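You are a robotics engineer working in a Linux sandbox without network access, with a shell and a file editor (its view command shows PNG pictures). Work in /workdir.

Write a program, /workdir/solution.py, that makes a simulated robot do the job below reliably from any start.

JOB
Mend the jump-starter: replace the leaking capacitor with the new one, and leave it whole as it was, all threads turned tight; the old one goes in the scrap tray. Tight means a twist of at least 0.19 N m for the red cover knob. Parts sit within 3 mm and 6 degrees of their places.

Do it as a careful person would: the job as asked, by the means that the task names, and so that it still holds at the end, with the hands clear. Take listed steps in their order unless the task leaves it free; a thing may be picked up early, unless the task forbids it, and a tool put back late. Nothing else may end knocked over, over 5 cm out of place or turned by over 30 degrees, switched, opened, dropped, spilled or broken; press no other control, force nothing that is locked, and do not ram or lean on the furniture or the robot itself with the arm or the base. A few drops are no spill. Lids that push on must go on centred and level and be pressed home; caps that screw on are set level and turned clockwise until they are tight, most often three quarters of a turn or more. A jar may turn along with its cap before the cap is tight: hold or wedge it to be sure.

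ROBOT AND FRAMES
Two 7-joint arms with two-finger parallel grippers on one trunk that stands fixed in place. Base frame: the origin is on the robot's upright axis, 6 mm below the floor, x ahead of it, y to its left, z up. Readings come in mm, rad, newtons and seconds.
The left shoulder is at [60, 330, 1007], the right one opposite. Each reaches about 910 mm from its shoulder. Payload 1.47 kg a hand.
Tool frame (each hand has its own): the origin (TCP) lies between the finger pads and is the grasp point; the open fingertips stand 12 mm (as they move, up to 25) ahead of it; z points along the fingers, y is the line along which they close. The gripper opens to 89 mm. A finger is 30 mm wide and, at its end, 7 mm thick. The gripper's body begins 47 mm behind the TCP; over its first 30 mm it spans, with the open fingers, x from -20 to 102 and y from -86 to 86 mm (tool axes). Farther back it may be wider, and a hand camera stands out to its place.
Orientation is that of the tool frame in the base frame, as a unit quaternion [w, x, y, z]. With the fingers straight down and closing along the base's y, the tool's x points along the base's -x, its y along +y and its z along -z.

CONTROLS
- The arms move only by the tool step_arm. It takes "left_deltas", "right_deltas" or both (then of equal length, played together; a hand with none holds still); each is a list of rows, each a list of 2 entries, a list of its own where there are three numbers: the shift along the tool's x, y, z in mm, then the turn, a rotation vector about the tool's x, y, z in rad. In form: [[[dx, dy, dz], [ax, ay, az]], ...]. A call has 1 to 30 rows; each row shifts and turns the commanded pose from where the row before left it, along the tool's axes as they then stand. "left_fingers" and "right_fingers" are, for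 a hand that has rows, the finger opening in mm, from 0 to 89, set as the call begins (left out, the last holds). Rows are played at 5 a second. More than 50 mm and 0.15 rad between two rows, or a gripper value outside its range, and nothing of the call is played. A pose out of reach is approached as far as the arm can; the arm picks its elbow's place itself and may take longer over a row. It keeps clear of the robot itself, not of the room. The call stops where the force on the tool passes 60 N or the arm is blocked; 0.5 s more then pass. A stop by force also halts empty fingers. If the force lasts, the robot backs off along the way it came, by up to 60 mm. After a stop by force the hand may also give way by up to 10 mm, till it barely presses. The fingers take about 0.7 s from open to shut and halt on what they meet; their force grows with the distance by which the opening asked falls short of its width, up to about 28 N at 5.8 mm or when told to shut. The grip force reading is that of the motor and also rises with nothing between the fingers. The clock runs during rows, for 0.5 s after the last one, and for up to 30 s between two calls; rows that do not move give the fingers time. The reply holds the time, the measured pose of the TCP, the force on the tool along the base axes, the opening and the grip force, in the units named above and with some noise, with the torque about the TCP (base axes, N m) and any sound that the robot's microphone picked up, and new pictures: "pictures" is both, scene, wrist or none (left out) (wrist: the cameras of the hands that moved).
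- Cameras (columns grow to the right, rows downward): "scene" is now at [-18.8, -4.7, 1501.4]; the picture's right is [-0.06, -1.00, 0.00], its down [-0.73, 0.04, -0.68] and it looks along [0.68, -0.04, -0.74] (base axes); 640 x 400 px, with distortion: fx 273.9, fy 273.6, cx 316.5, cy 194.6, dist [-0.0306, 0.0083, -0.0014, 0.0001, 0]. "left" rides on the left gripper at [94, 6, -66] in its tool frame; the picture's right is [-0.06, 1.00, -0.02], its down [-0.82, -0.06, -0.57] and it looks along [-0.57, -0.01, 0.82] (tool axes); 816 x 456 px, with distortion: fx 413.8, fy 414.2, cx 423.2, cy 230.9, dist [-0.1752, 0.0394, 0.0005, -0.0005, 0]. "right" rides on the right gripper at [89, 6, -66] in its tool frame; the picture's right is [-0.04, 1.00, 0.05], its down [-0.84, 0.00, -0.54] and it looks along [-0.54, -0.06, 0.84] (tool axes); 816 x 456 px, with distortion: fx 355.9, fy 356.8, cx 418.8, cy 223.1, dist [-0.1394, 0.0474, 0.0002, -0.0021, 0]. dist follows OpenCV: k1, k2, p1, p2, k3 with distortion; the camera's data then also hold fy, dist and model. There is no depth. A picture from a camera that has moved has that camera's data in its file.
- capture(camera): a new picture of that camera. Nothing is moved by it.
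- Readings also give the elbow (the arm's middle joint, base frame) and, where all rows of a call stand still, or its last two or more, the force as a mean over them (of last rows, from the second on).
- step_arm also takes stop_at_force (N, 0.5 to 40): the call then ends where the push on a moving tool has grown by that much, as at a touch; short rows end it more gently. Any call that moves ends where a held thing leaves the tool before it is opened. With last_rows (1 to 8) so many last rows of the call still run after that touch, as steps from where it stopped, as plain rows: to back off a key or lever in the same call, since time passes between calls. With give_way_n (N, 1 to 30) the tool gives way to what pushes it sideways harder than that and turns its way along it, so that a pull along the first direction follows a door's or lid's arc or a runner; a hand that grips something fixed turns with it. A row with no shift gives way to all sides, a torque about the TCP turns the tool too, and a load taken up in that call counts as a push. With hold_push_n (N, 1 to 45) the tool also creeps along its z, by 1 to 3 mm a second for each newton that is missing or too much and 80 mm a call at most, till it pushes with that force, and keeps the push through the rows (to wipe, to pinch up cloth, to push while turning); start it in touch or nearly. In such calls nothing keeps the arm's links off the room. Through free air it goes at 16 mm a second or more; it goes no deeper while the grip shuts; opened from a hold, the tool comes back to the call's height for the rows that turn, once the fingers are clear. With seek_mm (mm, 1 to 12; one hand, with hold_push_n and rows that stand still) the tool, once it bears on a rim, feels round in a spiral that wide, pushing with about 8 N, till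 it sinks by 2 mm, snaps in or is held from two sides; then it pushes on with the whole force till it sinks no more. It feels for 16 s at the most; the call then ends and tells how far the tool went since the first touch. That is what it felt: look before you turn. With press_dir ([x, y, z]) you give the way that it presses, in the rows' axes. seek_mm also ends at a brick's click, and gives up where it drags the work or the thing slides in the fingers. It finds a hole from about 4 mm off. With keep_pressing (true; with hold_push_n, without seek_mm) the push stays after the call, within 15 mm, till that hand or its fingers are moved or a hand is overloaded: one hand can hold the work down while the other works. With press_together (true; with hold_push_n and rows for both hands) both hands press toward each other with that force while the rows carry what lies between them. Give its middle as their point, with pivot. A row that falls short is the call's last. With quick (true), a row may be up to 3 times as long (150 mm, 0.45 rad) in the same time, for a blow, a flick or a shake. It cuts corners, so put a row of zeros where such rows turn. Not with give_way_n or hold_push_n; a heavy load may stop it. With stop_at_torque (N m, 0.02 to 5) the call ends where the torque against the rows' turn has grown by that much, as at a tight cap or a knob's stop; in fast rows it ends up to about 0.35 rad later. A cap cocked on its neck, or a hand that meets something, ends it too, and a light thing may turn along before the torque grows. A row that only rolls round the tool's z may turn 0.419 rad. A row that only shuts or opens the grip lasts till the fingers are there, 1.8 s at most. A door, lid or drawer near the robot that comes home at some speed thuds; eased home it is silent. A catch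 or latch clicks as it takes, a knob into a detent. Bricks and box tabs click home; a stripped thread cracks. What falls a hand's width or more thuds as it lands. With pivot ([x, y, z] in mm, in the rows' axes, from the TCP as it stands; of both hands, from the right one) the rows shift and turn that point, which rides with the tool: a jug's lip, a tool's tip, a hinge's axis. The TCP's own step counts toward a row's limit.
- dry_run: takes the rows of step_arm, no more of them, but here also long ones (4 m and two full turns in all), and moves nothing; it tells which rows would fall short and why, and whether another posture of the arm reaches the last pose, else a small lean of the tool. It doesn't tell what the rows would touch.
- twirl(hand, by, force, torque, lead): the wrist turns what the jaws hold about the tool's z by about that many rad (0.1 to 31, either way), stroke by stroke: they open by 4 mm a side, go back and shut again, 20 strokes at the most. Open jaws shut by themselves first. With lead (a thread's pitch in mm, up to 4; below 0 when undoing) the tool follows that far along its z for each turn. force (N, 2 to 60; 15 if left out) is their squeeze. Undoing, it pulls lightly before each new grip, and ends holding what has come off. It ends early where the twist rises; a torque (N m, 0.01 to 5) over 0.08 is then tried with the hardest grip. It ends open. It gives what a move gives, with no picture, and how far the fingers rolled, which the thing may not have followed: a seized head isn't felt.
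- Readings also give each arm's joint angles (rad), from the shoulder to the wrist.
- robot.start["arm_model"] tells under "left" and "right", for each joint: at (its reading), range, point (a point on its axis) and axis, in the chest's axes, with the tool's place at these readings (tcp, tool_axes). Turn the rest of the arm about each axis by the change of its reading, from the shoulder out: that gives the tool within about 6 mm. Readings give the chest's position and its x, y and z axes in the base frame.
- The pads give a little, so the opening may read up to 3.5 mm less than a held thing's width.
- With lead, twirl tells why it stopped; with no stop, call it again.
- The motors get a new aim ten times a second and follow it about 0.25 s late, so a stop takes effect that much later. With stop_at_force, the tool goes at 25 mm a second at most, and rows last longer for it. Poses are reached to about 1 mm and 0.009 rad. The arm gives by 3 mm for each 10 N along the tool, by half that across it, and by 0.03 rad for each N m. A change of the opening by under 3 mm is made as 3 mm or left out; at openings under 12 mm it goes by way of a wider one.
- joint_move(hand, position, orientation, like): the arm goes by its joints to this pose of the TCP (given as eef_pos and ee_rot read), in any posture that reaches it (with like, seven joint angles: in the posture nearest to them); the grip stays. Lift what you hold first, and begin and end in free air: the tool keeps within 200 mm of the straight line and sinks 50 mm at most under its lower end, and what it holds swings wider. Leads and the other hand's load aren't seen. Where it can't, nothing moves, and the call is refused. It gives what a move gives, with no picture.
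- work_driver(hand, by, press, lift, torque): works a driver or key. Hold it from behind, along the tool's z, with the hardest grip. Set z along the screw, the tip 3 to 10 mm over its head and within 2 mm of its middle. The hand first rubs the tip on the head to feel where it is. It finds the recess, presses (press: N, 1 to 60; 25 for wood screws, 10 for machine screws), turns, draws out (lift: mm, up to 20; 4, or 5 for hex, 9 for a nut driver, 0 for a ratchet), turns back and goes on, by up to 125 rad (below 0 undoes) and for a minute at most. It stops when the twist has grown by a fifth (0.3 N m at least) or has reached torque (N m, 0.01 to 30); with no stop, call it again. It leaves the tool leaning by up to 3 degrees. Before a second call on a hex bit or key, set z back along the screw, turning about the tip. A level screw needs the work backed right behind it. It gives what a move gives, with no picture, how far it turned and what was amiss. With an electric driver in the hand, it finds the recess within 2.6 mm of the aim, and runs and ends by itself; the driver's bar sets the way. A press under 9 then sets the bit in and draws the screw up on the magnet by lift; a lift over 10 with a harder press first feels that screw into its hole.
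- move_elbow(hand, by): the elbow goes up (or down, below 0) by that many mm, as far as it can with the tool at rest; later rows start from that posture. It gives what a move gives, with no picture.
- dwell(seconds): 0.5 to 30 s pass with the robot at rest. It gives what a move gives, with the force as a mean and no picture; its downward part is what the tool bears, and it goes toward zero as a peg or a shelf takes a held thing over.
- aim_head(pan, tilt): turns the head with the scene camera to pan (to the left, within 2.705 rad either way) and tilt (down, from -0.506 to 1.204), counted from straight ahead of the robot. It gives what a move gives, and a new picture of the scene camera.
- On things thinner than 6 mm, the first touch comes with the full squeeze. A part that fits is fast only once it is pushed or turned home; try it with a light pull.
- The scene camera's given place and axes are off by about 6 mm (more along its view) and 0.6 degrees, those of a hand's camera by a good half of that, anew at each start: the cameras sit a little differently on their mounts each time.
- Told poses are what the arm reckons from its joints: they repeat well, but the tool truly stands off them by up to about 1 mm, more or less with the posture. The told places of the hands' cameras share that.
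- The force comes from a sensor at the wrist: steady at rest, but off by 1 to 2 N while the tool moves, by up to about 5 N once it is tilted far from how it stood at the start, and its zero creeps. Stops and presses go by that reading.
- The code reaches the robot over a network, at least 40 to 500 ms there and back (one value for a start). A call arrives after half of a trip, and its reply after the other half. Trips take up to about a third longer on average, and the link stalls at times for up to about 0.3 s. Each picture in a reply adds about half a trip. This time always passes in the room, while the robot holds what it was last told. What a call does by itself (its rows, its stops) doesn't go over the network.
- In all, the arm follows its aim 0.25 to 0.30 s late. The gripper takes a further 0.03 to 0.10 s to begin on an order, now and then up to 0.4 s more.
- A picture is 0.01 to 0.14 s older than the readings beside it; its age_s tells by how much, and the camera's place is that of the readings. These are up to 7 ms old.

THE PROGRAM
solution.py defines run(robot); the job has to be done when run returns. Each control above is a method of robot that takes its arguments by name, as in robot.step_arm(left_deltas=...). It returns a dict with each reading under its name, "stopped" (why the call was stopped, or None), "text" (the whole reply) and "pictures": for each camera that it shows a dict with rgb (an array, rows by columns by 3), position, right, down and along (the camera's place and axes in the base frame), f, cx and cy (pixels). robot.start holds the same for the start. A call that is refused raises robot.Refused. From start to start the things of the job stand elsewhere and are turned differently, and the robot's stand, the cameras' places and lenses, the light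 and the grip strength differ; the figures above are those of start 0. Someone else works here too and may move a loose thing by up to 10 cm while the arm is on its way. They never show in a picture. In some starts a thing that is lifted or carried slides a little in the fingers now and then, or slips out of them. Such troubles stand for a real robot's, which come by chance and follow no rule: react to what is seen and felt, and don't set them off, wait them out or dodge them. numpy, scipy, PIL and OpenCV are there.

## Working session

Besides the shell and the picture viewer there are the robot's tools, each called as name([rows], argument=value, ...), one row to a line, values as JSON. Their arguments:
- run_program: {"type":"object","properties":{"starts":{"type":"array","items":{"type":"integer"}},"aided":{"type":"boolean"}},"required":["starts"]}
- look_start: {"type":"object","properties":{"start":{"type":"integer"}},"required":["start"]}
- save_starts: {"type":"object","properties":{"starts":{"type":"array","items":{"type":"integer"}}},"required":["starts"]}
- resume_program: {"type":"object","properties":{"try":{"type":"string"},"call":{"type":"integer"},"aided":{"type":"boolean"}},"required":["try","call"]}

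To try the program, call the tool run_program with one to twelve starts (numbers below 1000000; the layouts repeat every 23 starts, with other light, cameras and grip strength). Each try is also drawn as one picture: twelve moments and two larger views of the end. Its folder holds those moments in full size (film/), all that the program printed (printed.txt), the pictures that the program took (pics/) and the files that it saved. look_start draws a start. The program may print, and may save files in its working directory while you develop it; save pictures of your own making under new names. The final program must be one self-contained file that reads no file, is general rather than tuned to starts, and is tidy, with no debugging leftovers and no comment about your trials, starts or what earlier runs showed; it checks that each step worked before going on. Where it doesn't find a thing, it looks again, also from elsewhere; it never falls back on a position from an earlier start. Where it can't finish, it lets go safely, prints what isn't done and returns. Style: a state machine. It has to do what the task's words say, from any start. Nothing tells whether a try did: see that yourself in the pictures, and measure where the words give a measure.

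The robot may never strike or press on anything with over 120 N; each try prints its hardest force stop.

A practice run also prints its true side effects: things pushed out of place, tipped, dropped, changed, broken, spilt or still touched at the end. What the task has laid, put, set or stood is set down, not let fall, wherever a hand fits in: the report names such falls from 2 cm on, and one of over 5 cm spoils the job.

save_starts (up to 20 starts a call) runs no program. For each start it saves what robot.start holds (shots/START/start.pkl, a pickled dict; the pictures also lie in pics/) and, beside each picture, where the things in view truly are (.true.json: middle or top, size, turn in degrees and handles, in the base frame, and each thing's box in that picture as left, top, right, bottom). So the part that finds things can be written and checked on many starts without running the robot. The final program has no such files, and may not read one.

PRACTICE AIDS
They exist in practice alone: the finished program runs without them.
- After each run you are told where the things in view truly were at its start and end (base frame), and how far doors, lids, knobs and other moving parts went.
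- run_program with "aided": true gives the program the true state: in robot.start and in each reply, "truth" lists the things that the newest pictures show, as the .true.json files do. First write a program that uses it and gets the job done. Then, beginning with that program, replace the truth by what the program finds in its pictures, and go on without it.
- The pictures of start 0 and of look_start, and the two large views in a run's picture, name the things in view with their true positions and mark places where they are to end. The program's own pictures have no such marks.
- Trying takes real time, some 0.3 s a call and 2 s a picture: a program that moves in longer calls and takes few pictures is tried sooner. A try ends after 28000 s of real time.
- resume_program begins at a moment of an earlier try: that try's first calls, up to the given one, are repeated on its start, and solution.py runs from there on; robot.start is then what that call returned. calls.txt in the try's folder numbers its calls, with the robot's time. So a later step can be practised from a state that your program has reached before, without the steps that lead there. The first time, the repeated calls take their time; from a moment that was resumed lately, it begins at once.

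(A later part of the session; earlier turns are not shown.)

```bash
cd /workdir && sed -n 620,1180p solution.py
```

```text
        return 8.0 if self.depth else 0.0

    @property
    def is_round(self):
        return self.half[0] == 0

    def on_side(self):
        """The shape of a round part that lies with its top toward x."""
        body = self.solids[0]
        body = replace(body, corners=(body.corners - body.corners.mean(0))[:, ::-1] + UP * self.radius)
        return replace(self, solids=(body,), half=(self.height / 2, self.radius), radius=0,
                       height=2 * self.radius, alike=max(self.alike, 0.55), tips=1.5)

    def crosswise(self):
        """The same shape in a frame that is turned by a quarter, so that the fingers take it by its ends."""
        return replace(self, solids=tuple(replace(s, corners=s.corners @ turn_z(90 * DEG)) for s in self.solids),
                       half=self.half[::-1])

    def on_head(self):
        body = self.solids[0]
        return replace(self, solids=(replace(body, corners=UP * self.height - body.corners),), tips=1.5)


KNOB = Kind((Solid(drum(12.9, 4, 14), "red"),), (0, 0), 13, 14, alike=0.68, tips=3, sole="brass")
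COVER = Kind((*(Solid(drum(4.6, 43, 43.01, x), "dark") for x in STUD_X), Solid(box(COVER_HALF, 0, 43), "dark")),
             COVER_HALF, 0, 43, alike=0.68, tips=15, depth=STUD_Z - LEDGE_Z)
CAPACITOR = Kind((Solid(drum(16.4, 0, 58), "teal", "can"), Solid(drum(13.2, 59.4, 59.41), "teal", "top", inlay=True)),
                 (0, 0), 16.5, 60, alike=0.45, tips=31, depth=LEDGE_Z - SEAT_Z, sole="teal")
LEAKING = replace(CAPACITOR, sole=None,
                  solids=(Solid(drum(16.6, 0, 59), "dark"), Solid(drum(4.4, 60, 60.01), "dark", inlay=True)))
TRAY_FLOOR = 4.0
TRAY = Kind((Solid(box((47, 62), 0, 28), "red"),), (38, 53), 10, 29, alike=0.55)

BENCH_PITCH = 3.0
BENCH = (level_grid(231, 441, BENCH_PITCH) + [670, 0, 0]).reshape(155, -1, 3)    # all that the hands can reach


def on_grid(values, points):
    """What a map over the bench grid holds at these points."""
    index = np.round((points - BENCH[0, 0])[..., :2] / BENCH_PITCH).astype(int)
    index = np.clip(index, 0, np.array(values.shape) - 1)
    return values[index[..., 0], index[..., 1]]


def device_solids(knob_rises, covered=True, sound_seats=()):
    """The jump-starter with knobs so far up these studs, and with its cover or with its capacitors bare."""
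    knobs = [Solid(KNOB.solids[0].corners + [STUD_X[stud], 0, COVER_Z + rise], "red", f"knob {stud}")
             for stud, rise in knob_rises.items()]
    if covered:
        upper = [Solid(box(COVER_HALF, LEDGE_Z, COVER_Z), "dark", "cover")]
    else:
        top = CAPACITOR.solids[1]
        upper = [replace(top, corners=top.corners + [SEAT_X[seat], 0, SEAT_Z]) for seat in sound_seats]
        upper += [Solid(drum(17, LEDGE_Z, SEAT_Z + CAPACITOR.height, x)) for x in SEAT_X]
    return (*knobs, *upper, Solid(box(CASE_HALF, SEAT_Z, LEDGE_Z), "red", "case"))


def showing_only(thing, *names):
    return replace(thing, solids=tuple(s if s.name.startswith(names) else replace(s, colour=None)
                                       for s in thing.solids))


def blobs(views, colour, z, size, count, allowed=True):
    """Places on the level z where the views show a patch of this colour and about this size."""
    total, seen = 0.0, 0.5
    sigma = size / 3.5 / BENCH_PITCH
    for view in views:
        share = view.read(view.share[colour], view.project(BENCH + UP * z))
        valid = np.isfinite(share).astype(np.float32)
        inner, outer = (cv2.GaussianBlur(np.nan_to_num(share), (0, 0), s) / (cv2.GaussianBlur(valid, (0, 0), s) + 1e-3)
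                        for s in (sigma, 2 * sigma))
        total, seen = total + valid * (inner - outer), seen + valid
    score = np.where(allowed, total / seen, 0)
    peaks = (score == ndimage.maximum_filter(score, 7)) & (score > 0.01)
    return BENCH[peaks][np.argsort(-score[peaks])[:count]]


def find_device(views):
    """The closed jump-starter on a bench of unknown height: two red knobs with the rest between them."""
    solids, guesses = device_solids({0: 0.0, 1: 0.0}), []
    for z in np.arange(815.0, 876.0, 15.0):
        spots = blobs(views, "red", z - 4, 28, 14)
        for left in spots:
            for right in spots:
                scale = np.linalg.norm(left - right) / np.ptp(STUD_X)
                if 0.9 < scale < 1.25 and left[1] - right[1] > abs(left[0] - right[0]):
                    guess = Thing(solids, at_height((left + right) / 2, z - KNOB_Z * scale),
                                  np.arctan2(left[1] - right[1], left[0] - right[0]), scale)
                    fit = np.mean([contrast(guess, [view], level_grid(6, 6, 3.0), 4).max() for view in views])
                    guesses.append((fit, guess))
    for _, guess in sorted(guesses, key=lambda pair: -pair[0])[:3]:
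        device = fit_device(guess, views)
        if min(support(device, views, solid.name) for solid in solids) > 0.6:
            return device
        for view in views:
            view.camera.mount = np.zeros(6)
    return None


def fit_device(device, views):
    rough = calibrate(showing_only(device, "knob"), views, (8, 4))
    return calibrate(replace(rough, solids=device.solids), views, (3, 1.5, 1))


def mat_colour(view, device):
    """The colour of the mat round the jump-starter, or None where this view does not show it."""
    beside = Block(device.origin, np.multiply(CASE_HALF, device.scale), device.yaw).beside(BENCH)
    colours = view.read(view.raw, view.project(BENCH[(beside > 15) & (beside < 70)] + UP * device.origin[2]))
    colours = colours[np.isfinite(colours).all(1)]
    return np.median(colours, axis=0) if len(colours) > 500 else None


def balance_colours(views, device):
    """Takes out each camera's colour cast, so that the mat is grey."""
    samples = [(view.camera, mat_colour(view, device)) for view in views]
    for view in views:
        casts = [colour / colour.mean() for camera, colour in samples if camera is view.camera and colour is not None]
        if casts:
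            view.camera.gain = (1 / np.median(casts, axis=0)).astype(np.float32)
        view.develop()


def mat_room(views, device):
    """For each point of the bench grid, how far inside the mat it lies."""
    votes, seen = 0, 0
    for view in views:
        mat = mat_colour(view, device)
        if mat is not None:
            ratio = view.read(view.raw, view.project(BENCH + UP * device.origin[2])) / mat
            light = ratio.mean(-1)
            green = (2 * ratio[..., 1] - ratio[..., 0] - ratio[..., 2]) / (light + 0.01)
            votes = votes + ((np.ptp(ratio, axis=-1) < 0.3 * light) & (green < 0.16) & (abs(light - 0.9) < 0.45))
            seen = seen + np.isfinite(light)
    patches, _ = ndimage.label(ndimage.binary_opening(votes > 0.3 * seen, iterations=2))
    largest = np.argwhere(patches == np.bincount(patches[patches > 0], minlength=1).argmax())
    inside = cv2.fillConvexPoly(np.zeros(patches.shape, np.uint8), cv2.convexHull(largest[:, ::-1].astype(np.int32)), 1)
    return BENCH_PITCH * ndimage.distance_transform_edt(np.pad(inside, 1))[1:-1, 1:-1]


def matches_on_level(kind, views, z, scale, allowed, among):
    """Yields likenesses and places of what looks like a part that stands on the level z."""
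    for spot in blobs(views, kind.solids[0].colour, z + 0.6 * kind.height * scale, kind.width * scale,
                      6 if kind.is_round else 4, allowed):
        guess = Thing(kind.solids, at_height(spot, z), 0.0, scale, among)
        yield match(guess, views, 15 + 1.3 * abs(kind.half[0] - kind.half[1]), 0.0 if kind.is_round else 90 * DEG)


# ---------------------------------------------------------------- the workplace

class Part:
    def __init__(self, name, upright):
        self.name = name
        self.upright, self.on_side, self.on_head = upright, upright.on_side(), upright.on_head()
        self.kind = upright    # its shape as it lies now
        self.thing = None      # where it lies loose; None while it is fitted, held or lost
        self.yaw = 0.0         # how it was turned when it was lost
        self.astray = False    # it has fallen or was missed, and may lie in any way
        self.rise = 0.0        # of a fitted knob: how far it stands up its thread

    @property
    def block(self):
        return block_of(self.kind, self.thing)

    @property
    def place(self):
        if not self.thing:
            raise Trouble(f"the {self.name} is not to be seen")
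        return self.thing

    def lose(self, yaw):
        self.kind, self.thing, self.yaw = self.upright, None, yaw


def block_of(kind, thing):
    return Block(thing.place([0, 0, kind.height]), np.multiply(kind.half, thing.scale), thing.yaw,
                 kind.radius * thing.scale, hollow=kind is TRAY)


class Workplace:
    """What is known about the things on the bench."""

    def __init__(self, case, views):
        self.case = case
        self.room = mat_room(views, case)
        self.knobs = [Part("left knob", KNOB), Part("right knob", KNOB)]
        self.cover = Part("cover", COVER)
        self.old = Part("leaking capacitor", LEAKING)
        self.new = Part("new capacitor", CAPACITOR)
        self.tray = Part("scrap tray", TRAY)
        self.parts = [self.tray, self.new, self.cover, *self.knobs, self.old]
        self.fitted = {self.cover, self.old, *self.knobs}
        self.seat = None      # of the leaking capacitor
        self.reached = 0.0    # how far ahead things stood when the last one was taken

    @property
    def scale(self):
        return self.case.scale

    @property
    def bench_z(self):
        return self.case.origin[2]

    @property
    def free_z(self):
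        """Over this height nothing is in the way."""
        return self.bench_z + KNOB_Z * self.scale + 12

    @property
    def loose(self):
        return [part for part in self.parts if part.thing]

    @property
    def strays(self):
        """The parts gone astray that are still needed upright."""
        return [part for part in (self.new, self.cover, *self.knobs) if part.astray]

    @property
    def device(self):
        rises = {stud: knob.rise / self.scale for stud, knob in enumerate(self.knobs) if knob in self.fitted}
        sound = [seat for seat in range(len(SEAT_X)) if seat != self.seat]
        return replace(self.case, solids=device_solids(rises, self.cover in self.fitted, sound),
                       among=tuple(part.block for part in self.loose))

    def in_case(self, kind, x, z):
        return replace(self.case, solids=kind.solids, origin=self.case.place([x, 0, z]), among=())

    def home(self, part):
        """The part where it belongs in the jump-starter."""
        if part in self.knobs:
            return self.in_case(KNOB, STUD_X[self.knobs.index(part)], COVER_Z + part.rise / self.scale)
        if part is self.cover:
            return self.in_case(COVER, 0, LEDGE_Z)
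        return self.in_case(part.upright, SEAT_X[self.seat], SEAT_Z)

    def blocks(self, *without):
        """All that stands on the bench, but for some parts."""
        case = self.case
        blocks = [Block(case.place([0, 0, LEDGE_Z]), np.multiply(CASE_HALF, case.scale), case.yaw, 3)]
        blocks += [Block(case.place([x, 0, STUD_Z]), radius=3) for x in STUD_X]
        blocks += [block_of(CAPACITOR, self.in_case(CAPACITOR, x, SEAT_Z))
                   for seat, x in enumerate(SEAT_X) if seat != self.seat]
        blocks += [block_of(part.kind, self.home(part)) for part in self.fitted - set(without)
                   if part is not self.old or self.seat is not None]
        return (*blocks, *(part.block for part in self.loose if part not in without))

    @property
    def back(self):
        """How far ahead the things of the job reach. The leaflet stands somewhere behind that."""
        edges = [b.top[0] + b.radius + np.abs(turn_z(b.yaw)[0, :2]) @ b.half for b in self.blocks()]
        return max(self.reached, *edges)

    def obstacles(self, *without):
        """The blocks with the bench, and with room for the leaflet, which leans back."""
        back = self.back + 20
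        stairs = [Block(np.array([back + run + 500, 0, self.bench_z + 2 * run + 40]), (500, 900))
                  for run in range(0, 100, 20)]
        return (*self.blocks(*without), *stairs, Block(self.case.origin - 2 * UP, (900, 900)))

    def open_spots(self, blocks, pitch):
        """Points of the mat on this side of the tray, with how far each is from its edge and from the blocks."""
        spots = BENCH[::pitch, ::pitch].reshape(-1, 3) + UP * self.bench_z
        room = np.min([on_grid(self.room, spots) - 5] + [block.beside(spots) for block in blocks], axis=0)
        fit = (room > 22) & (spots[:, 1] > self.tray.place.origin[1])
        return spots[fit], room[fit]

    def free_places(self, part, near):
        """Yields the part at places on the mat, first those that are near and have room for the fingers."""
        blocks = self.blocks(part)
        if part is not self.cover and self.cover in self.fitted:
            blocks += tuple(block_of(COVER, place)
                            for place in islice(self.free_places(self.cover, self.case.origin), 1))
        spots, _ = self.open_spots(blocks, 2)
        ranked = []
        for turn in (0,) if part.kind.is_round else AROUND[:15]:
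            points = spots[:, None] + self.scale * part.kind.base @ turn_z(self.case.yaw + turn).T
            apart = np.min([block.beside(points).min(1) for block in blocks], axis=0)
            inside, ahead = on_grid(self.room, points).min(1), points[..., 0].max(1)
            fit = (apart > 10) & (inside > 0) & (ahead < self.back)
            cost = (np.linalg.norm(spots[:, :2] - near[:2], axis=1) + 30 * abs(turn)
                    + np.maximum(36 - apart, 0) ** 2 / 2.5 + np.maximum(50 - inside, 0) ** 2 / 25
                    + 5 * np.maximum(ahead - self.case.origin[0] - 25, 0))
            ranked += [(c, turn, tuple(spot)) for c, spot in zip(cost[fit], spots[fit])]
        for _, turn, spot in sorted(ranked):
            yield Thing(part.kind.solids, np.array(spot), self.case.yaw + turn, self.scale)

    def interim_places(self, part, kind):
        """Yields places, turned all ways, where the part can lie for a moment in this shape, the roomiest first."""
        blocks = self.blocks(part)
        spots, room = self.open_spots(blocks, 3)
        fit = spots[:, 0] < self.case.origin[0] + 40
        for spot, turn in product(spots[fit][np.argsort(-room[fit])], AROUND):
            place = Thing(kind.solids, spot, turn - 90 * DEG, self.scale)
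            if min(block.beside(place.place(kind.base)).min() for block in blocks) > 5:
                yield place
        if kind is part.upright and self.cover.thing:
            yield from (Thing(kind.solids, self.cover.block.top, turn - 90 * DEG, self.scale) for turn in AROUND)

    def vacant(self, part, place):
        """Whether a part can be at this place. Otherwise another thing there has been mistaken for it."""
        return part is self.tray or all(block.distance(place.origin + 6 * UP) > -4 for block in self.blocks(part))

    def sight_case(self, views, spread=12, turn=8 * DEG):
        """Brings the place of the case up to date. Tells whether it was seen."""
        device = self.device
        score, found = search(device, views, spread, turn)
        if np.linalg.norm(found.origin - device.origin) < 2.5 and abs(found.yaw - device.yaw) < 2 * DEG:
            found = device
        found = refine(showing_only(found, "case", "knob", "top"), views)
        seen = score > 0.25 and support(found, views, "case") > 0.6
        if seen:
            self.case = found
        return seen

    def sight_part(self, part, views):
        """Brings the place of a loose part up to date. Tells whether it was seen."""
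        guess = replace(part.thing, among=self.blocks(part))
        likeness, found = match(guess, views, 15, 0.0 if part.kind.is_round else 8 * DEG)
        as_expected = np.linalg.norm(found.origin - guess.origin) < 3
        seen = likeness > part.kind.alike * (0.78 if as_expected else 1) and self.vacant(part, found)
        if seen:
            part.thing = found
        return seen

    def off_home(self, part, views):
        """How far from its place in the jump-starter a part is seen. The cover may have stopped on the studs."""
        home = replace(self.home(part), among=() if part is self.cover else self.blocks(self.old, self.new))
        likeness, seen = match(showing_only(home, "top") if part is self.new else home, views, 15)
        if part is self.cover and likeness < 0.58:
            likeness, seen = match(home.moved(UP * (STUD_Z - COVER_Z + 1) * self.scale), views, 15, 6 * DEG)
        return np.linalg.norm(seen.origin - home.origin) if likeness > 0.58 else np.inf

    def sight_fallen(self, part, views):
        """Finds out from views all round where a round part lies, and on which face."""
        guess = replace(part.thing, among=self.blocks(part))
        sightings = [(*match(replace(guess, solids=kind.solids), views, 33, 0.0 if kind.is_round else 90 * DEG), kind)
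                     for kind in (part.upright, part.on_side, part.on_head)]
        likeness, thing, kind = max(sightings, key=lambda sighting: sighting[0])
        if likeness < kind.alike or not self.vacant(part, thing):
            raise Trouble(f"the {part.name} is not where it was")

        def shows_sole(view, face):
            return np.nan_to_num(view.read(view.share[kind.sole], view.project(thing.place(face)))).mean() > 0.4

        length, ring = part.upright.height, drum(5.8, 0, 0)
        if kind.is_round:
            kind = part.on_head if sum(shows_sole(view, ring + UP * length) for view in views) > 1 else part.upright
        else:
            end, view = max((((view.eye - thing.origin) @ turn_z(thing.yaw)[:, 0], view) for view in views),
                            key=lambda pair: abs(pair[0]))
            if shows_sole(view, ring[:, ::-1] + [np.sign(end) * length / 2, 0, kind.height / 2]) == (end > 0):
                thing = thing.moved(0, np.pi)
        part.kind, part.thing = kind, replace(thing, solids=kind.solids)

    def footings(self, part):
        """The levels on which a part may have come to lie, each with its extent on the bench grid."""
        area = self.room > 0
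        if part.astray and self.tray.thing:    # what lies beyond the tray belongs to other work
            area &= BENCH[..., 1] > self.tray.thing.origin[1] - 55
        yield self.bench_z, np.all([area] + [block.beside(BENCH) > 3 for block in self.blocks()], axis=0)
        if part in (self.old, self.new) and self.tray.thing:
            yield self.bench_z + TRAY_FLOOR, self.tray.block.beside(BENCH) < -5
        if part in self.knobs and self.cover in self.fitted:
            cover = block_of(COVER, self.home(self.cover))
            yield cover.top[2], np.all([cover.beside(BENCH) < 5] + [
                block_of(KNOB, self.home(knob)).beside(BENCH) > 5 for knob in self.fitted & set(self.knobs)], axis=0)

    def find_loose(self, part, views):
        """Looks for a part wherever nothing else stands. Tells whether it was seen."""
        best, scale = part.upright.alike, 1.0 if part is self.tray else self.scale
        kinds = (part.upright, part.on_side) if part.astray and part.upright.is_round else (part.upright,)
        for kind, (z, allowed) in product(kinds, self.footings(part)):
            for likeness, thing in matches_on_level(kind, views, z, scale, allowed, self.blocks()):
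                possible = self.vacant(part, thing) and on_grid(allowed, thing.place(0.4 * kind.base)).all()
                if possible and likeness > best:
                    yaw = part.yaw + wrap(2 * (thing.yaw - part.yaw)) / 2
                    best, part.kind, part.thing = likeness, kind, replace(thing, yaw=yaw)
            if best > 0.8:
                break
        return best > part.upright.alike

    def take_stock(self, views):
        """Finds again all that is not fitted, since it may have been moved. Returns the parts not seen."""
        moved = {part: (part.kind, part.thing) for part in self.loose if not self.sight_part(part, views)}
        for part in moved:
            part.lose(part.thing.yaw)
        missed = [part for part in self.parts
                  if not part.thing and part not in self.fitted and not self.find_loose(part, views)]
        for part in moved.keys() & missed:
            part.kind, part.thing = moved[part]
        return missed

    @property
    def scrapped(self):
        return bool(self.old.thing and self.tray.thing and self.tray.block.beside(self.old.thing.origin) < -10)


# ---------------------------------------------------------------- handling

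LEANS = np.arange(0, 37, 4) * DEG
AROUND = np.array(sorted(range(-150, 151, 15), key=abs)) * DEG
QUARTER_TURN = (-20 * DEG, 70 * DEG)    # leans of a hand before and after it turns a part over
FINGER_ROOM = 16.0    # how much wider than a part the fingers open


@dataclass(frozen=True)
class Hold:
    """A part in a hand: its underside lies so far ahead of the pads, along the heading, and below them."""
    arm: Arm
    part: Part
    ahead: float
    below: float
    width: float
    lean: float
    turn: float = 0.0    # from the part's yaw to the hand's heading

    def pose_for(self, place, like):
        """The pose that has the part at this place, with the heading of another pose if that is free."""
        heading = like.heading if self.part.kind.is_round else place.yaw + self.turn
        return Pose(place.origin - turn_z(heading) @ [self.ahead, 0, -self.below], heading, self.lean)

    def thing(self, scale):
        pose = self.arm.measured
        return Thing(self.part.kind.solids, pose.point + turn_z(pose.heading) @ [self.ahead, 0, -self.below],
                     pose.heading - self.turn, scale)


def following(pose, before, after):
    """The pose carried along with a thing that was seen at another place."""
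    turn = after.yaw - before.yaw
    return Pose(after.origin + turn_z(turn) @ (pose.point - before.origin), pose.heading + turn, pose.lean)


class Hands:
    """Looking, reaching, picking up and setting down."""

    def __init__(self, link):
        self.link = link
        self.arms = [Arm(link, "left"), Arm(link, "right")]
        self.cameras = {arm: Camera() for arm in self.arms}
        self.work = None

    @property
    def hold(self):
        return self.arms[0].hold or self.arms[1].hold

    # Looking

    def look(self, arm):
        picture = self.link.call("capture", camera=arm.side)["pictures"][arm.side]
        tcp, axes = arm.tool
        hidden = [tcp + hull @ axes.T for hull in finger_hulls(arm.gap)]
        if arm.hold:
            held = arm.hold.thing(self.work.scale)
            hidden += [held.place(solid.corners) for solid in held.solids]
        return View(picture, self.cameras[arm], hidden)

    def overview(self, x, z, lean):
        """Pictures of the whole bench from above."""
        views = []
        for arm in reversed(self.arms):
            for y in (230.0, 50.0):
                self.travel(arm, arm.drawn_in(Pose(np.array([x, y * arm.sign, z]), 0.0, lean)), fingers=89, settle=1)
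                views.append(self.look(arm))
        return views

    def look_at(self, arm, target, heading, lean=0.0, height=70.0, **options):
        """A picture with the target near its middle, from this high over it or higher."""
        pose = Pose(target, heading, max(lean, 0.0))
        height = max(height, self.carry_z(pose) - target[2])
        eye, ray = pose.axes @ [92, 0, -78], pose.axes @ [-0.56, 0, 0.83]
        pose = pose.shifted(at_height(ray * (eye[2] + height) / ray[2] - eye, height))
        self.travel(arm, arm.drawn_in(pose), settle=1, **options)
        return self.look(arm)

    def sight_case(self, view):
        if not self.work.sight_case([view]):
            raise Trouble("the jump-starter is not where it was")

    def sight_part(self, part, view):
        if not self.work.sight_part(part, [view]):
            raise Trouble(f"the {part.name} is not where it was")

    def sight_fallen(self, part):
        middle = part.place.origin
        arm = self.nearest_arm(middle)
        self.work.sight_fallen(part, [self.look_at(arm, middle, arm.bearing(middle) + roll * DEG * arm.sign, fingers=89)
                                      for roll in (150, -90, -150)])

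    # Planning

    def opening(self, kind, room=FINGER_ROOM):
        return kind.width * self.work.scale + room

    def grasp(self, arm, kind, place, lean, obstacles, turn=0.0, centred=True):
        """The best pose of this lean in which the arm can hold and lift a part at a place, or None."""
        tips = place.place([0, 0, kind.tips])
        outline = hand_outline(self.opening(kind))
        headings, offsets = [place.yaw + turn], [(0, 0, 0)]
        if kind.is_round:
            headings += [place.yaw + turn + np.pi, *(arm.bearing(tips) + AROUND)]
        if not centred:
            along = np.array([0, 0.5, -0.5, 1, -1]) * (8 + 0.7 * max(kind.half[0] - 10, 0))
            offsets = product(along, (0, 5, -5), (0, 0.25 * kind.height))
        best, most = None, 2.5
        for offset, heading in product(offsets, headings):
            pose = Pose.with_tips_at(tips + turn_z(heading) @ offset, heading, lean)
            if arm.reaches(pose) and arm.reaches(pose.raised(self.work.free_z + kind.sag - place.origin[2])):
                room = min(clearance(pose, outline, obstacles), 14 if centred else 6)
                if room > most + 0.5:
                    best, most = pose, room
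        return best

    def arms_for(self, point):
        return sorted(self.arms, key=lambda arm: np.linalg.norm(point - arm.shoulder))

    def nearest_arm(self, point):
        return self.arms_for(point)[0]

    def ways(self, point):
        """Arms and leans to work at a point with, the most upright and nearest first."""
        return [(arm, lean) for lean in LEANS for arm in self.arms_for(point)]

    def plan_carry(self, part, source, target=None):
        """The arm with its pose for taking a part from the source to the target, or to any free place."""
        obstacles = self.work.obstacles(part)
        turns = (0.0,) if part.kind.is_round else (0.0, np.pi)
        for centred, (arm, lean), turn in product((True, False), self.ways(source.origin), turns):
            pick = self.grasp(arm, part.kind, source, lean, obstacles, turn, centred)
            if pick and (self.grasp(arm, part.kind, target, lean, obstacles, turn) if target
                         else self.plan_parking(arm, part, pick, turn)):
                return arm, pick
        raise Trouble(f"no hand gets at the {part.name}")

    def plan_parking(self, arm, part, pose, turn=0.0):
        """A free place for the part, with the pose for setting it down there from this one, or None."""
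        obstacles = self.work.obstacles(part)
        for place in islice(self.work.free_places(part, pose.point), 0, 1200, 3):
            easy = arm.reaches(Pose(at_height(place.origin, self.work.free_z + 60), arm.bearing(place.origin)))
            put = easy and self.grasp(arm, part.kind, place, pose.lean, obstacles, turn)
            if put:
                return place, put
        return None

    def plan_putting(self, place):
        """The pose that has the held part at this place."""
        hold = self.hold
        put = self.grasp(hold.arm, hold.part.kind, place, hold.lean, self.work.obstacles(), hold.turn)
        if not put:
            raise Trouble(f"the {hold.arm.side} hand does not get the {hold.part.name} to its place")
        return hold.pose_for(place, put)

    def plan_landing(self, arm, part):
        """A place for the part after a quarter turn, with the pose in which the hand lies low there, across its arm."""
        kind = part.upright if part.kind is part.on_side else part.on_side
        outline, obstacles = hand_outline(self.opening(kind)), self.work.obstacles(part)
        for place in self.work.interim_places(part, kind):
            low = Pose.with_tips_at(place.place([0, 0, max(kind.height / 2 - 18, 0)]), place.yaw, QUARTER_TURN[1])
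            if (65 * DEG < arm.sign * (arm.bearing(low.point) - low.heading) < 100 * DEG
                    and all(arm.reaches(replace(low.raised(130), lean=lean)) for lean in (0.0, low.lean))
                    and clearance(low.raised(3), outline, obstacles) > 4):
                return place, low
```

```bash
cd /workdir && sed -n 1180,1500p solution.py
```

```text
                return place, low
        raise Trouble(f"there is no room to turn the {part.name} over")

    # Moving

    def carry_z(self, pose):
        """The lowest height at which a hand passes over everything."""
        if not self.work:
            return -np.inf
        hanging = Pose.with_tips_at(np.zeros(3), 0, pose.lean).point[2]
        if self.hold:
            hanging = max(hanging, self.hold.below + self.hold.part.kind.sag)
        return self.work.free_z + hanging

    def rise(self, arm):
        if arm.pose.point[2] < self.carry_z(arm.pose) - 3:
            arm.move(arm.pose.at_height(self.carry_z(arm.pose)), step=20)
        if arm.pose.lean > 45 * DEG:    # rolling a hand that lies low would flip the wrist
            arm.move(replace(arm.pose, lean=0.0))

    def withdraw(self, arm):
        if np.linalg.norm(arm.pose.point - arm.rest.point) > 10:
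            self.fly(arm, arm.rest)

    def travel(self, arm, goal, **options):
        """Has the other arm make way and goes to the goal, or to the lowest free height over it."""
        self.withdraw(self.arms[1 - self.arms.index(arm)])
        self.fly(arm, goal, **options)

    def fly(self, arm, goal, **options):
        self.rise(arm)
        goal = goal.at_height(max(goal.point[2], self.carry_z(goal)))
        for _ in range(3):
            straight = [arm.on_way_to(goal, share / 6) for share in range(1, 6)]
            detour = [arm.drawn_in(pose) for pose in straight if not arm.reaches(pose)]
            stop = arm.move(*detour, goal, step=30 if self.hold else 45, **options)
            if not stop:
                return
        raise Trouble(f"the {arm.side} arm was held up: {stop}")

    def grips(self, arm, part):
        return abs(arm.gap - part.kind.width * self.work.scale) < 3.5

    def straddle(self, arm, grasp):
        """Lowers the open fingers round a part."""
        arm.reach(grasp.at_height(arm.pose.point[2]))
        arm.ease(grasp, settle=1)
        arm.reach(grasp)

    def shut_on(self, arm, part):
        arm.set_fingers(0)
        if not self.grips(arm, part):
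            raise Trouble(f"the fingers missed the {part.name}")

    def take_hold(self, arm, part, place):
        """Shuts the fingers on a part at a place."""
        self.shut_on(arm, part)
        pose = arm.measured
        ahead, _, up = (place.origin - pose.point) @ turn_z(pose.heading)
        arm.hold = Hold(arm, part, ahead, -up, arm.gap, arm.pose.lean,
                        np.pi * round((pose.heading - place.yaw) / np.pi))
        self.work.reached = self.work.back
        part.thing = None

    def pick_up(self, part, arm, grasp):
        """Takes a loose part, with a look from afar and one from close by."""
        planned = part.thing
        top = planned.place([0, 0, part.kind.height])
        self.sight_part(part, self.look_at(arm, top, grasp.heading, grasp.lean, 0 if part.kind.is_round else 90,
                                           fingers=self.opening(part.kind)))
        over = following(grasp.raised((part.kind.height - part.kind.tips) * planned.scale + 12), planned, part.thing)
        self.travel(arm, over)
        arm.ease(over, settle=1)
        self.sight_part(part, self.look(arm))
        self.straddle(arm, following(grasp, planned, part.thing))
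        self.take_hold(arm, part, part.thing)

    def set_down(self, place, like):
        """Stands the held part at a place and lets go of it."""
        arm, part = self.hold.arm, self.hold.part
        pose = self.hold.pose_for(place, like)
        self.travel(arm, pose)
        arm.feel(pose.raised(9), 5)
        slack = part.kind.tips * place.scale + 4    # the part may have slid in the fingers, either way
        if not -slack < arm.touch_down(pose.point[2], beyond=slack + 2) < 25:
            raise Trouble(f"the {part.name} finds no footing")
        part.thing = place
        self.let_go()

    def let_go(self):
        arm, part = self.hold.arm, self.hold.part
        arm.hold = None
        arm.set_fingers(self.opening(part.kind))
        self.rise(arm)

    def park(self):
        """Sets the held part down on a free place."""
        hold = self.hold
        plan = self.plan_parking(hold.arm, hold.part, replace(hold.arm.pose, lean=hold.lean), hold.turn)
        if not plan:
            raise Trouble(f"there is no free place for the {hold.part.name}")
        self.set_down(*plan)

    def set_aside(self, part):
        """Takes a loose part to a free place, one that lies on its side by its ends if need be."""
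        try:
            plan = self.plan_carry(part, part.place)
        except Trouble:
            if part.kind is not part.on_side:
                raise
            part.kind = part.kind.crosswise()
            part.thing = replace(part.thing.moved(0, 90 * DEG), solids=part.kind.solids)
            plan = self.plan_carry(part, part.place)
        self.pick_up(part, *plan)
        self.park()

    def within_reach(self, part, plan):
        """The result of a plan for a loose part. If there is none, the part is set aside first."""
        try:
            return plan()
        except Trouble:
            self.set_aside(part)
            return plan()

    def fetch(self, part, target):
        """Picks a loose part up so that it can go to the target."""
        self.pick_up(part, *self.within_reach(part, lambda: self.plan_carry(part, part.place, target)))

    def turn_over(self, part):
        """Brings a fallen part from its head to its side or from there upright, or first to where that can be done."""
        arm, obstacles = self.arms[0], self.work.obstacles(part)

        def grasp(place):
            return self.grasp(arm, part.kind, place, QUARTER_TURN[0], obstacles)

        if not grasp(part.place):
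            self.shift(part, next(filter(grasp, self.work.interim_places(part, part.kind)), None))
            return
        place, low = self.plan_landing(arm, part)
        self.pick_up(part, arm, grasp(part.place))
        self.travel(arm, replace(low, lean=0.0))
        arm.move(low.at_height(arm.pose.point[2]), settle=1)
        arm.feel(low.raised(12), 5)
        arm.touch_down(low.point[2], beyond=15)
        part.thing = place
        self.let_go()

    def shift(self, part, place):
        """Takes a loose part to a place where it can be turned over, or else as far as a free place."""
        if not place:
            raise Trouble(f"there is no room to turn the {part.name} over")
        try:
            plan = self.plan_carry(part, part.place, place)
        except Trouble:
            self.set_aside(part)
        else:
            self.pick_up(part, *plan)
            self.set_down(place, self.plan_putting(place))

    def come_free(self):
        """Puts down what is carried, and takes both hands off the work."""
        if self.hold and self.hold.part in self.work.fitted:
            self.lower_and_let_go()
        elif self.hold:
            self.park()
        for arm in self.arms:
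            if arm.gap < 80 and arm.pose.point[2] < self.carry_z(arm.pose):
                arm.set_fingers(arm.gap + (FINGER_ROOM if arm.shut else 4))
        for arm in self.arms:
            self.withdraw(arm)

    def lower_and_let_go(self):
        """Lets go of the held part on whatever lies right under it."""
        arm = self.hold.arm
        arm.feel(arm.pose.at_height(self.work.bench_z + self.hold.below - 3), 4, step=3)
        self.let_go()


# ---------------------------------------------------------------- the job

TURN = 2 * np.pi
LEAD = 1.0 / TURN       # rise of a knob for each rad that it is undone
THREAD_LENGTH = 5.7
SNUG_TWIST = 0.10       # N m, as are the next two
TIGHT_TWIST = 0.19
AIMED_TWIST = 0.38
VANTAGES = ((595.0, 1060.0, 28 * DEG), (700.0, 965.0, 35 * DEG), (620.0, 965.0, 10 * DEG))    # x, z and lean
TRIES = 4


class Job:
    """The state machine. Each state is a method that does one step, checks it and returns the next state."""

    def __init__(self, robot):
        self.hands = Hands(Link(robot))
        self.work = None
        self.loosened = False
        self.scrapped = False
        self.tight = False
        self.setbacks = Counter()

    def run(self):
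        state = self.survey
        while state:
            try:
                state = state()
            except Trouble as trouble:
                print(f"{state.__name__}: {trouble}")
                self.setbacks[state] += 1
                if self.setbacks[state] > TRIES:
                    state = self.give_up
                else:
                    state = self.recover if self.work else self.survey

    def next_step(self):
        """The first step that is still to be done."""
        work = self.work
        knobs_on = [knob for knob in work.knobs if knob in work.fitted]
        if work.strays:
            return self.put_right
        if work.new not in work.fitted:
            if knobs_on:
                return self.remove_knob if self.loosened else self.loosen
            if work.cover in work.fitted:
                return self.remove_cover
            if work.seat is None:
                return self.find_leak
            return self.fit_capacitor if self.scrapped else self.scrap_capacitor
        if work.cover not in work.fitted:
            return self.fit_cover
        if any(knob.rise for knob in knobs_on):
            return self.screw_down
        if knobs_on != work.knobs:
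            return self.fit_knob
        if not self.tight:
            return self.tighten
        return self.inspect if self.scrapped else self.scrap_capacitor

    # States

    def survey(self):
        """Finds the things, and learns from views all round how the cameras sit on the hands."""
        hands = self.hands
        for arm in hands.arms:
            arm.unfold()
        views = self.overview(self.survey)
        device = find_device(views)
        if not device:
            raise Trouble("the jump-starter is not to be seen")
        balance_colours(views, device)
        hands.work = Workplace(device, views)
        top = device.place([0, 0, COVER_Z])
        for arm in hands.arms:
            bearing = arm.bearing(top)
            views.append(hands.look_at(arm, top, bearing, 35 * DEG))
            over = arm.drawn_in(Pose(top + 85 * UP, bearing))
            for roll in (-120, 0, 120):
                hands.travel(arm, over.turned(roll * DEG * arm.sign), settle=1)
                views.append(hands.look(arm))
        self.work = hands.work = Workplace(fit_device(device, views), views)
        if self.work.take_stock(views):
            raise Trouble("the scrap tray or the new capacitor is not to be seen")
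        return self.next_step()

    def loosen(self):
        for arm, knob in self.braced_knobs(1):
            if all(self.wrench(arm, knob, 1) > TIGHT_TWIST for _ in range(TRIES)):
                raise Trouble(f"the {knob.name} does not come loose")
        self.loosened = True
        return self.next_step()

    def remove_knob(self):
        work, hands = self.work, self.hands
        knob = next(knob for knob in work.knobs if knob in work.fitted)
        arm, grasp, sweep = self.plan_turning(knob, lambda arm, pose: hands.plan_parking(arm, knob, pose))
        grasp = self.straddle_knob(arm, knob, grasp)
        below = grasp.point[2] - work.home(knob).origin[2]
        for _ in range(round(10 * TURN / sweep)):
            idle = arm.force[2]
            end = grasp.turned(sweep).raised(LEAD * sweep)
            self.stroke(arm, knob, end)
            knob.rise = min(knob.rise + LEAD * sweep, THREAD_LENGTH)
            if knob.rise > 0.75 * THREAD_LENGTH and not self.thread_holds(arm, idle):
                work.fitted.remove(knob)
                knob.rise = 0.0
                arm.hold = Hold(arm, knob, 0.0, below, KNOB.width * work.scale, grasp.lean)
                hands.park()
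                return self.next_step()
            grasp = grasp.at_height(work.home(knob).origin[2] + below)
            self.swing_back(arm, end, grasp)
        raise Trouble(f"the {knob.name} does not come off")

    def remove_cover(self):
        self.take_out(self.work.cover)
        self.hands.park()
        return self.next_step()

    def find_leak(self):
        work = self.work
        arm = self.hands.nearest_arm(work.case.origin)
        for heading in (work.case.yaw, work.case.yaw + np.pi, 0.0):
            view = self.view_case(arm, heading)
            stains = [self.stain(view, x) for x in SEAT_X]
            clean, worst = sorted(stains)[-2:]
            if worst > clean + 0.5:
                work.seat = stains.index(worst)
                return self.next_step()
        raise Trouble("no capacitor is seen to leak")

    def scrap_capacitor(self):
        work, hands = self.work, self.hands
        if work.old in work.fitted:
            self.take_out(work.old, self.scrap_place())
        else:
            hands.fetch(work.old, self.scrap_place())
        arm, put = hands.hold.arm, hands.plan_putting(self.scrap_place())
        hands.sight_part(work.tray, hands.look_at(arm, work.tray.place.origin, put.heading, put.lean))
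        hands.set_down(self.scrap_place(), put)
        view = hands.look_at(arm, work.tray.place.origin, put.heading, put.lean, fingers=89)
        hands.sight_part(work.tray, view)
        hands.sight_part(work.old, view)
```

```bash
cd /workdir && sed -n 1500,1829p solution.py
```

```text
        hands.sight_part(work.old, view)
        if not work.scrapped:
            raise Trouble("the leaking capacitor is not in the scrap tray")
        self.scrapped = True
        return self.next_step()

    def fit_capacitor(self):
        self.put_in(self.work.new)
        return self.next_step()

    def fit_cover(self):
        self.put_in(self.work.cover)
        return self.next_step()

    def fit_knob(self):
        work, hands = self.work, self.hands
        knob = next(knob for knob in work.knobs if knob not in work.fitted)

        def pick(arm, pose):
            return hands.grasp(arm, KNOB, knob.place, pose.lean, work.obstacles(knob))

        arm, grasp, sweep = hands.within_reach(knob, lambda: self.plan_turning(knob, pick))
        hands.pick_up(knob, arm, pick(arm, grasp))
        hands.sight_case(hands.look_at(arm, work.home(knob).origin, self.outboard(knob), height=50))
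        self.start_thread(arm, knob, hands.hold.pose_for(work.home(knob), grasp.turned(sweep)), sweep)
        knob.rise = THREAD_LENGTH - LEAD * sweep
        work.fitted.add(knob)
        hands.let_go()
        return self.next_step()

    def screw_down(self):
        work = self.work
        knob = next(knob for knob in work.knobs if knob in work.fitted and knob.rise)
        arm, grasp, sweep = self.plan_turning(knob, lambda arm, pose: True)
        grasp = self.straddle_knob(arm, knob, grasp.turned(sweep))
        below = grasp.point[2] - work.home(knob).origin[2]
        for _ in range(round(9 * TURN / sweep)):
            end = grasp.turned(-sweep).raised(-LEAD * sweep)
            if (self.stroke(arm, knob, end, swing=0.41 if knob.rise > 1.5 else 0.2, stop_at_torque=SNUG_TWIST)
                    and arm.move(arm.pose.turned(-15 * DEG), swing=0.05, stop_at_torque=SNUG_TWIST)):
                knob.rise = 0.0
                arm.set_fingers(self.hands.opening(KNOB))
                return self.next_step()
            knob.rise = max(knob.rise - LEAD * sweep, 0.1)
            grasp = grasp.at_height(work.home(knob).origin[2] + below)
            self.swing_back(arm, grasp)
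        raise Trouble(f"the {knob.name} does not come down")

    def tighten(self):
        """Turns the knobs to twice the twist that is asked for, or as far toward it as the fingers hold."""
        for arm, knob in self.braced_knobs(-1):
            twists = [0.0]
            while twists[-1] < AIMED_TWIST and min(twists[-2:]) < 1.2 * TIGHT_TWIST and len(twists) <= TRIES:
                twists.append(self.wrench(arm, knob, -1))
            if max(twists) < 1.2 * TIGHT_TWIST:
                knob.rise = 0.1
                raise Trouble(f"the {knob.name} is not tight")
            print(f"The {knob.name} is turned to {max(twists):.2f} N m.")
        self.tight = True
        return self.next_step()

    def inspect(self):
        """Takes the hands away and looks whether everything is as it should be."""
        work = self.work
        self.hands.come_free()
        views = self.overview(self.inspect)
        if not work.sight_case(views) or min(support(work.device, views, s.name) for s in work.device.solids) < 0.5:
            raise Trouble("the jump-starter does not look whole")
        if work.take_stock(views):
            raise Trouble("the leaking capacitor or the scrap tray is not to be seen")
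        if not work.scrapped:
            self.scrapped = False
            raise Trouble("the leaking capacitor is not in the scrap tray")
        return self.finish

    def finish(self):
        self.hands.come_free()
        print("The capacitor is replaced, the jump-starter is closed and the old one is in the scrap tray.")

    def recover(self):
        """Frees the hands and looks how everything stands."""
        work, hands = self.work, self.hands
        hands.come_free()
        capacitor = work.new if self.scrapped else work.old
        lost = {part for part in (work.cover, capacitor) if part.astray and not part.thing}
        work.fitted |= lost    # they may have fallen into their places
        views, missed = [], None
        for vantage in VANTAGES:
            views += hands.overview(*vantage)
            if work.sight_case(views, 21) or work.sight_case(views, 120, 30 * DEG):
                work.fitted -= {part for part in lost if work.off_home(part, views) > 20}
                missed = work.take_stock(views)
                if not missed:
                    break
        if missed is None or not work.tray.thing:
            raise Trouble("the jump-starter or the scrap tray is not to be seen")
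        for part in missed:
            part.astray = True
        self.scrapped = self.scrapped or work.scrapped
        return self.next_step()

    def put_right(self):
        """Sees to it that a fallen part either sits in its place or stands upright on the bench."""
        work, hands = self.work, self.hands
        part = work.strays[0]
        if part in work.fitted:
            if not self.sits_home(part, hands.nearest_arm(work.case.origin)):
                self.take_out(part)
                hands.park()
        elif not part.thing:
            raise Trouble(f"the {part.name} is not to be seen")
        elif part.upright.is_round:
            self.stand_up(part)
        part.astray = False
        return self.next_step()

    def give_up(self):
        try:
            if self.hands.hold and self.setbacks[self.recover]:
                self.hands.lower_and_let_go()
            self.hands.come_free()
        except Trouble as trouble:
            print(f"give_up: {trouble}")
        work = self.work
        steps = {"the old capacitor is not in the scrap tray": self.scrapped,
                 "the new capacitor is not fitted": work and work.new in work.fitted,
                 "the jump-starter is not closed": not work or work.fitted >= {work.cover, *work.knobs},
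                 "the knobs are not tightened": self.tight,
                 "the last check is not passed": False}
        print("Not done: " + "; ".join(step for step, done in steps.items() if not done) + ".")

    # Looking at the jump-starter

    def overview(self, state):
        """Pictures of the bench, from another vantage each time that the state has failed."""
        return self.hands.overview(*VANTAGES[self.setbacks[state] % len(VANTAGES)])

    def outboard(self, knob):
        return self.work.case.yaw + np.pi * self.work.knobs.index(knob)

    def view_case(self, arm, heading, target=None):
        target = self.work.case.place([0, 0, COVER_Z]) if target is None else target
        view = self.hands.look_at(arm, target, heading, fingers=89)
        self.hands.sight_case(view)
        return view

    def sits_home(self, part, arm):
        """Whether a fitted part is seen in its place. Glare may hide it from one side."""
        work = self.work
        return any(work.off_home(part, [self.view_case(arm, heading)]) < 3
                   for heading in (arm.pose.heading, work.case.yaw, work.case.yaw + np.pi))

    def stain(self, view, x):
        """How much a seat's capacitor looks crusted brown on top rather than grey in a teal rim."""
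        capacitor = self.work.in_case(CAPACITOR, x, SEAT_Z)
        brown = view.read(view.share["red"], view.project(capacitor.place(drum(9, 58, 59))))
        rim = contrast(showing_only(capacitor, "top"), [view], level_grid(1, 1, 1.0), 1.5).max()
        return np.nan_to_num(brown).mean() - rim

    # Carrying

    def scrap_place(self):
        tray = self.work.tray.place
        return Thing(self.work.old.kind.solids, tray.origin + TRAY_FLOOR * UP, tray.yaw, self.work.scale)

    def take_out(self, part, target=None):
        """Lifts a fitted part clear of the jump-starter."""
        work, hands = self.work, self.hands
        planned = work.home(part)
        arm, grasp = hands.plan_carry(part, planned, target)
        self.view_case(arm, grasp.heading)
        grasp = following(grasp, planned, work.home(part))
        askew = part is work.cover and part.astray
        hands.travel(arm, grasp, fingers=89 if askew else hands.opening(part.kind), settle=1)
        hands.straddle(arm, grasp)
        hands.take_hold(arm, part, work.home(part))
        arm.ease(grasp.raised(part.kind.depth * work.scale + 3), force=12)
        work.fitted.remove(part)

    def put_in(self, part):
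        """Takes a loose part to its place in the jump-starter and lowers it home."""
        work, hands = self.work, self.hands
        hands.fetch(part, work.home(part))
        arm, put = hands.hold.arm, hands.plan_putting(work.home(part))
        hands.travel(arm, put, settle=1)
        if part.kind.is_round:
            hands.sight_case(hands.look(arm))
        put = hands.hold.pose_for(work.home(part), put)
        arm.ease(put.raised(part.kind.depth * work.scale + 8), settle=1)
        arm.reach(arm.pose)
        slide = 9 if part is work.cover else 18    # up to this height nothing but its seat can stop it
        for _ in range(3):
            if arm.pose.point[2] > put.point[2] + 8:
                arm.feel(arm.pose.at_height(put.point[2] + 6), 6, step=3)
            height = arm.touch_down(put.point[2], 8, beyond=10)
            if height < slide or not arm.seek(8, 3):
                break
        if not -8 < height < slide:
            raise Trouble(f"the {part.name} does not go home")
        work.fitted.add(part)
        hands.let_go()
        part.astray = True    # till it is seen in its place
        if not self.sits_home(part, arm):
            raise Trouble(f"the {part.name} does not sit in its place")
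        part.astray = False

    def stand_up(self, part):
        """Stands a fallen round part upright on the bench."""
        work, hands = self.work, self.hands
        for _ in range(10):
            hands.sight_fallen(part)
            if part.kind is part.upright:
                if work.cover in work.fitted and not self.scrapped:    # it may stand in the cover's way
                    hands.set_aside(part)
                return
            hands.turn_over(part)
        raise Trouble(f"the {part.name} does not come to stand")

    # Turning

    def plan_turning(self, knob, suits):
        """The arm, its pose at the clockwise end of a stroke on the knob, and the stroke's sweep."""
        work, hands = self.work, self.hands
        tips = work.home(knob).place([0, 0, KNOB.tips])
        outline, obstacles = hand_outline(hands.opening(KNOB)), work.obstacles(knob)
        for arm, lean in hands.ways(tips):
            sweep = (120 if lean else 240) * DEG
            for middle in (0, 30 * arm.sign, -30 * arm.sign):
                poses = [Pose.with_tips_at(tips, arm.bearing(tips) + middle * DEG + turn, lean)
                         for turn in np.linspace(-sweep / 2, sweep / 2, 9)]
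                if all(arm.reaches(pose.at_height(hands.carry_z(pose) + 3)) and clearance(pose, outline, obstacles) > 2
                       for pose in poses):
                    if suits(arm, poses[0]):
                        return arm, poses[0], sweep
                    break
        raise Trouble(f"no hand gets at the {knob.name}")

    def straddle_knob(self, arm, knob, grasp, looked=False):
        """Sets the open fingers round a fitted knob as it is seen from close by. Returns their pose."""
        work, hands = self.work, self.hands
        if not looked:
            self.view_case(arm, self.outboard(knob), work.home(knob).origin)
        hands.fly(arm, replace(grasp, point=work.home(knob).origin), fingers=hands.opening(KNOB), settle=1)
        likeness, seen = match(work.home(knob), [hands.look(arm)], 6)
        if likeness < 0.5:
            raise Trouble(f"the {knob.name} is not on its stud")
        grasp = replace(grasp, point=at_height(seen.origin, grasp.point[2]))
        hands.straddle(arm, grasp)
        return grasp

    def stroke(self, arm, knob, end, **options):
        """Grips the knob and turns it. Tells whether the turn was stopped."""
        stop = arm.move(end, fingers=0, wait=2, **options)
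        if not self.hands.grips(arm, knob):
            raise Trouble(f"the fingers missed the {knob.name}")
        return bool(stop)

    def swing_back(self, arm, *poses):
        arm.move(*poses, fingers=self.hands.opening(KNOB), wait=2)

    @staticmethod
    def thread_holds(arm, idle, lift=12):
        """Pulls the gripped knob up bit by bit. Tells whether its thread holds it back."""
        for _ in range(0, lift, 2):
            arm.move(arm.pose.raised(2), settle=3)
            if arm.reading("mean force")[2] - idle < -2:
                return True
        return False

    def start_thread(self, arm, knob, home, sweep):
        """Sets the held knob on its stud and turns it till the thread takes."""
        tip = (STUD_Z - COVER_Z) * self.work.scale
        self.hands.travel(arm, home)
        arm.ease(home.raised(tip + 5), settle=3)
        arm.reach(arm.pose)
        idle = arm.force[2]
        for attempt in range(3):
            if arm.touch_down(home.point[2] + THREAD_LENGTH, 4) > 2 and attempt:
                arm.seek(6, 2)
            start = replace(home, point=arm.pose.point)
            arm.move(start, start.turned(-sweep), swing=0.3, hold_push_n=4, press_dir=(-UP @ home.axes).tolist())
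            arm.adopt_measured()
            if self.thread_holds(arm, idle, 8):
                return
            arm.reach(home.raised(tip + 3))
        raise Trouble(f"the {knob.name} does not take its thread")

    def plan_wrenching(self, arm, knob, way):
        """A grasp that leans away from the other knob and leaves room for a short stroke this way round."""
        hands = self.hands
        tips = self.work.home(knob).place([0, 0, KNOB.tips])
        outline, obstacles = hand_outline(hands.opening(KNOB)), self.work.obstacles(knob)
        for lean in -LEANS[3:]:
            for back in (0, 10, -10, 20, -20, 30, 40):
                middle = Pose.with_tips_at(tips, self.outboard(knob) + back * DEG * arm.sign, lean)
                poses = [middle.turned(way * turn * DEG) for turn in (-15, 0, 15)]
                if all(arm.reaches(pose.at_height(hands.carry_z(pose))) and clearance(pose, outline, obstacles) > 2
                       for pose in poses):
                    return poses[0]
        raise Trouble(f"the {arm.side} hand does not get at the {knob.name}")

    def braced_knobs(self, way):
        """Sets each hand round the knob on its side, and yields them in turn.
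        The other hand closes in on its knob meanwhile, to keep the case from turning along."""
        work, hands = self.work, self.hands
        knobs = dict(zip(hands.arms, work.knobs))
        arms = hands.arms_for(work.case.origin)
        self.view_case(arms[0], self.outboard(knobs[arms[0]]))
        for arm in arms:
            self.straddle_knob(arm, knobs[arm], self.plan_wrenching(arm, knobs[arm], way), looked=True)
        for arm, other in zip(arms, reversed(arms)):
            other.set_fingers(hands.opening(KNOB, 4))
            yield arm, knobs[arm]
            other.set_fingers(hands.opening(KNOB))

    def wrench(self, arm, knob, way):
        """Turns the knob in small steps, for a short stroke at most. Returns the greatest twist that it bore."""
        start, idle = arm.pose, arm.twist
        self.hands.shut_on(arm, knob)
        twists, borne = [], 0.0
        while len(twists) < 10 and borne < AIMED_TWIST:
            arm.move(arm.pose.turned(3 * DEG * way))
            twists.append((idle - arm.twist) * way)
            borne = max(borne, sum(twists[-3:]) / 3)    # single readings scatter
        self.swing_back(arm, start)
        return borne


def run(robot):
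    Job(robot).run()
```

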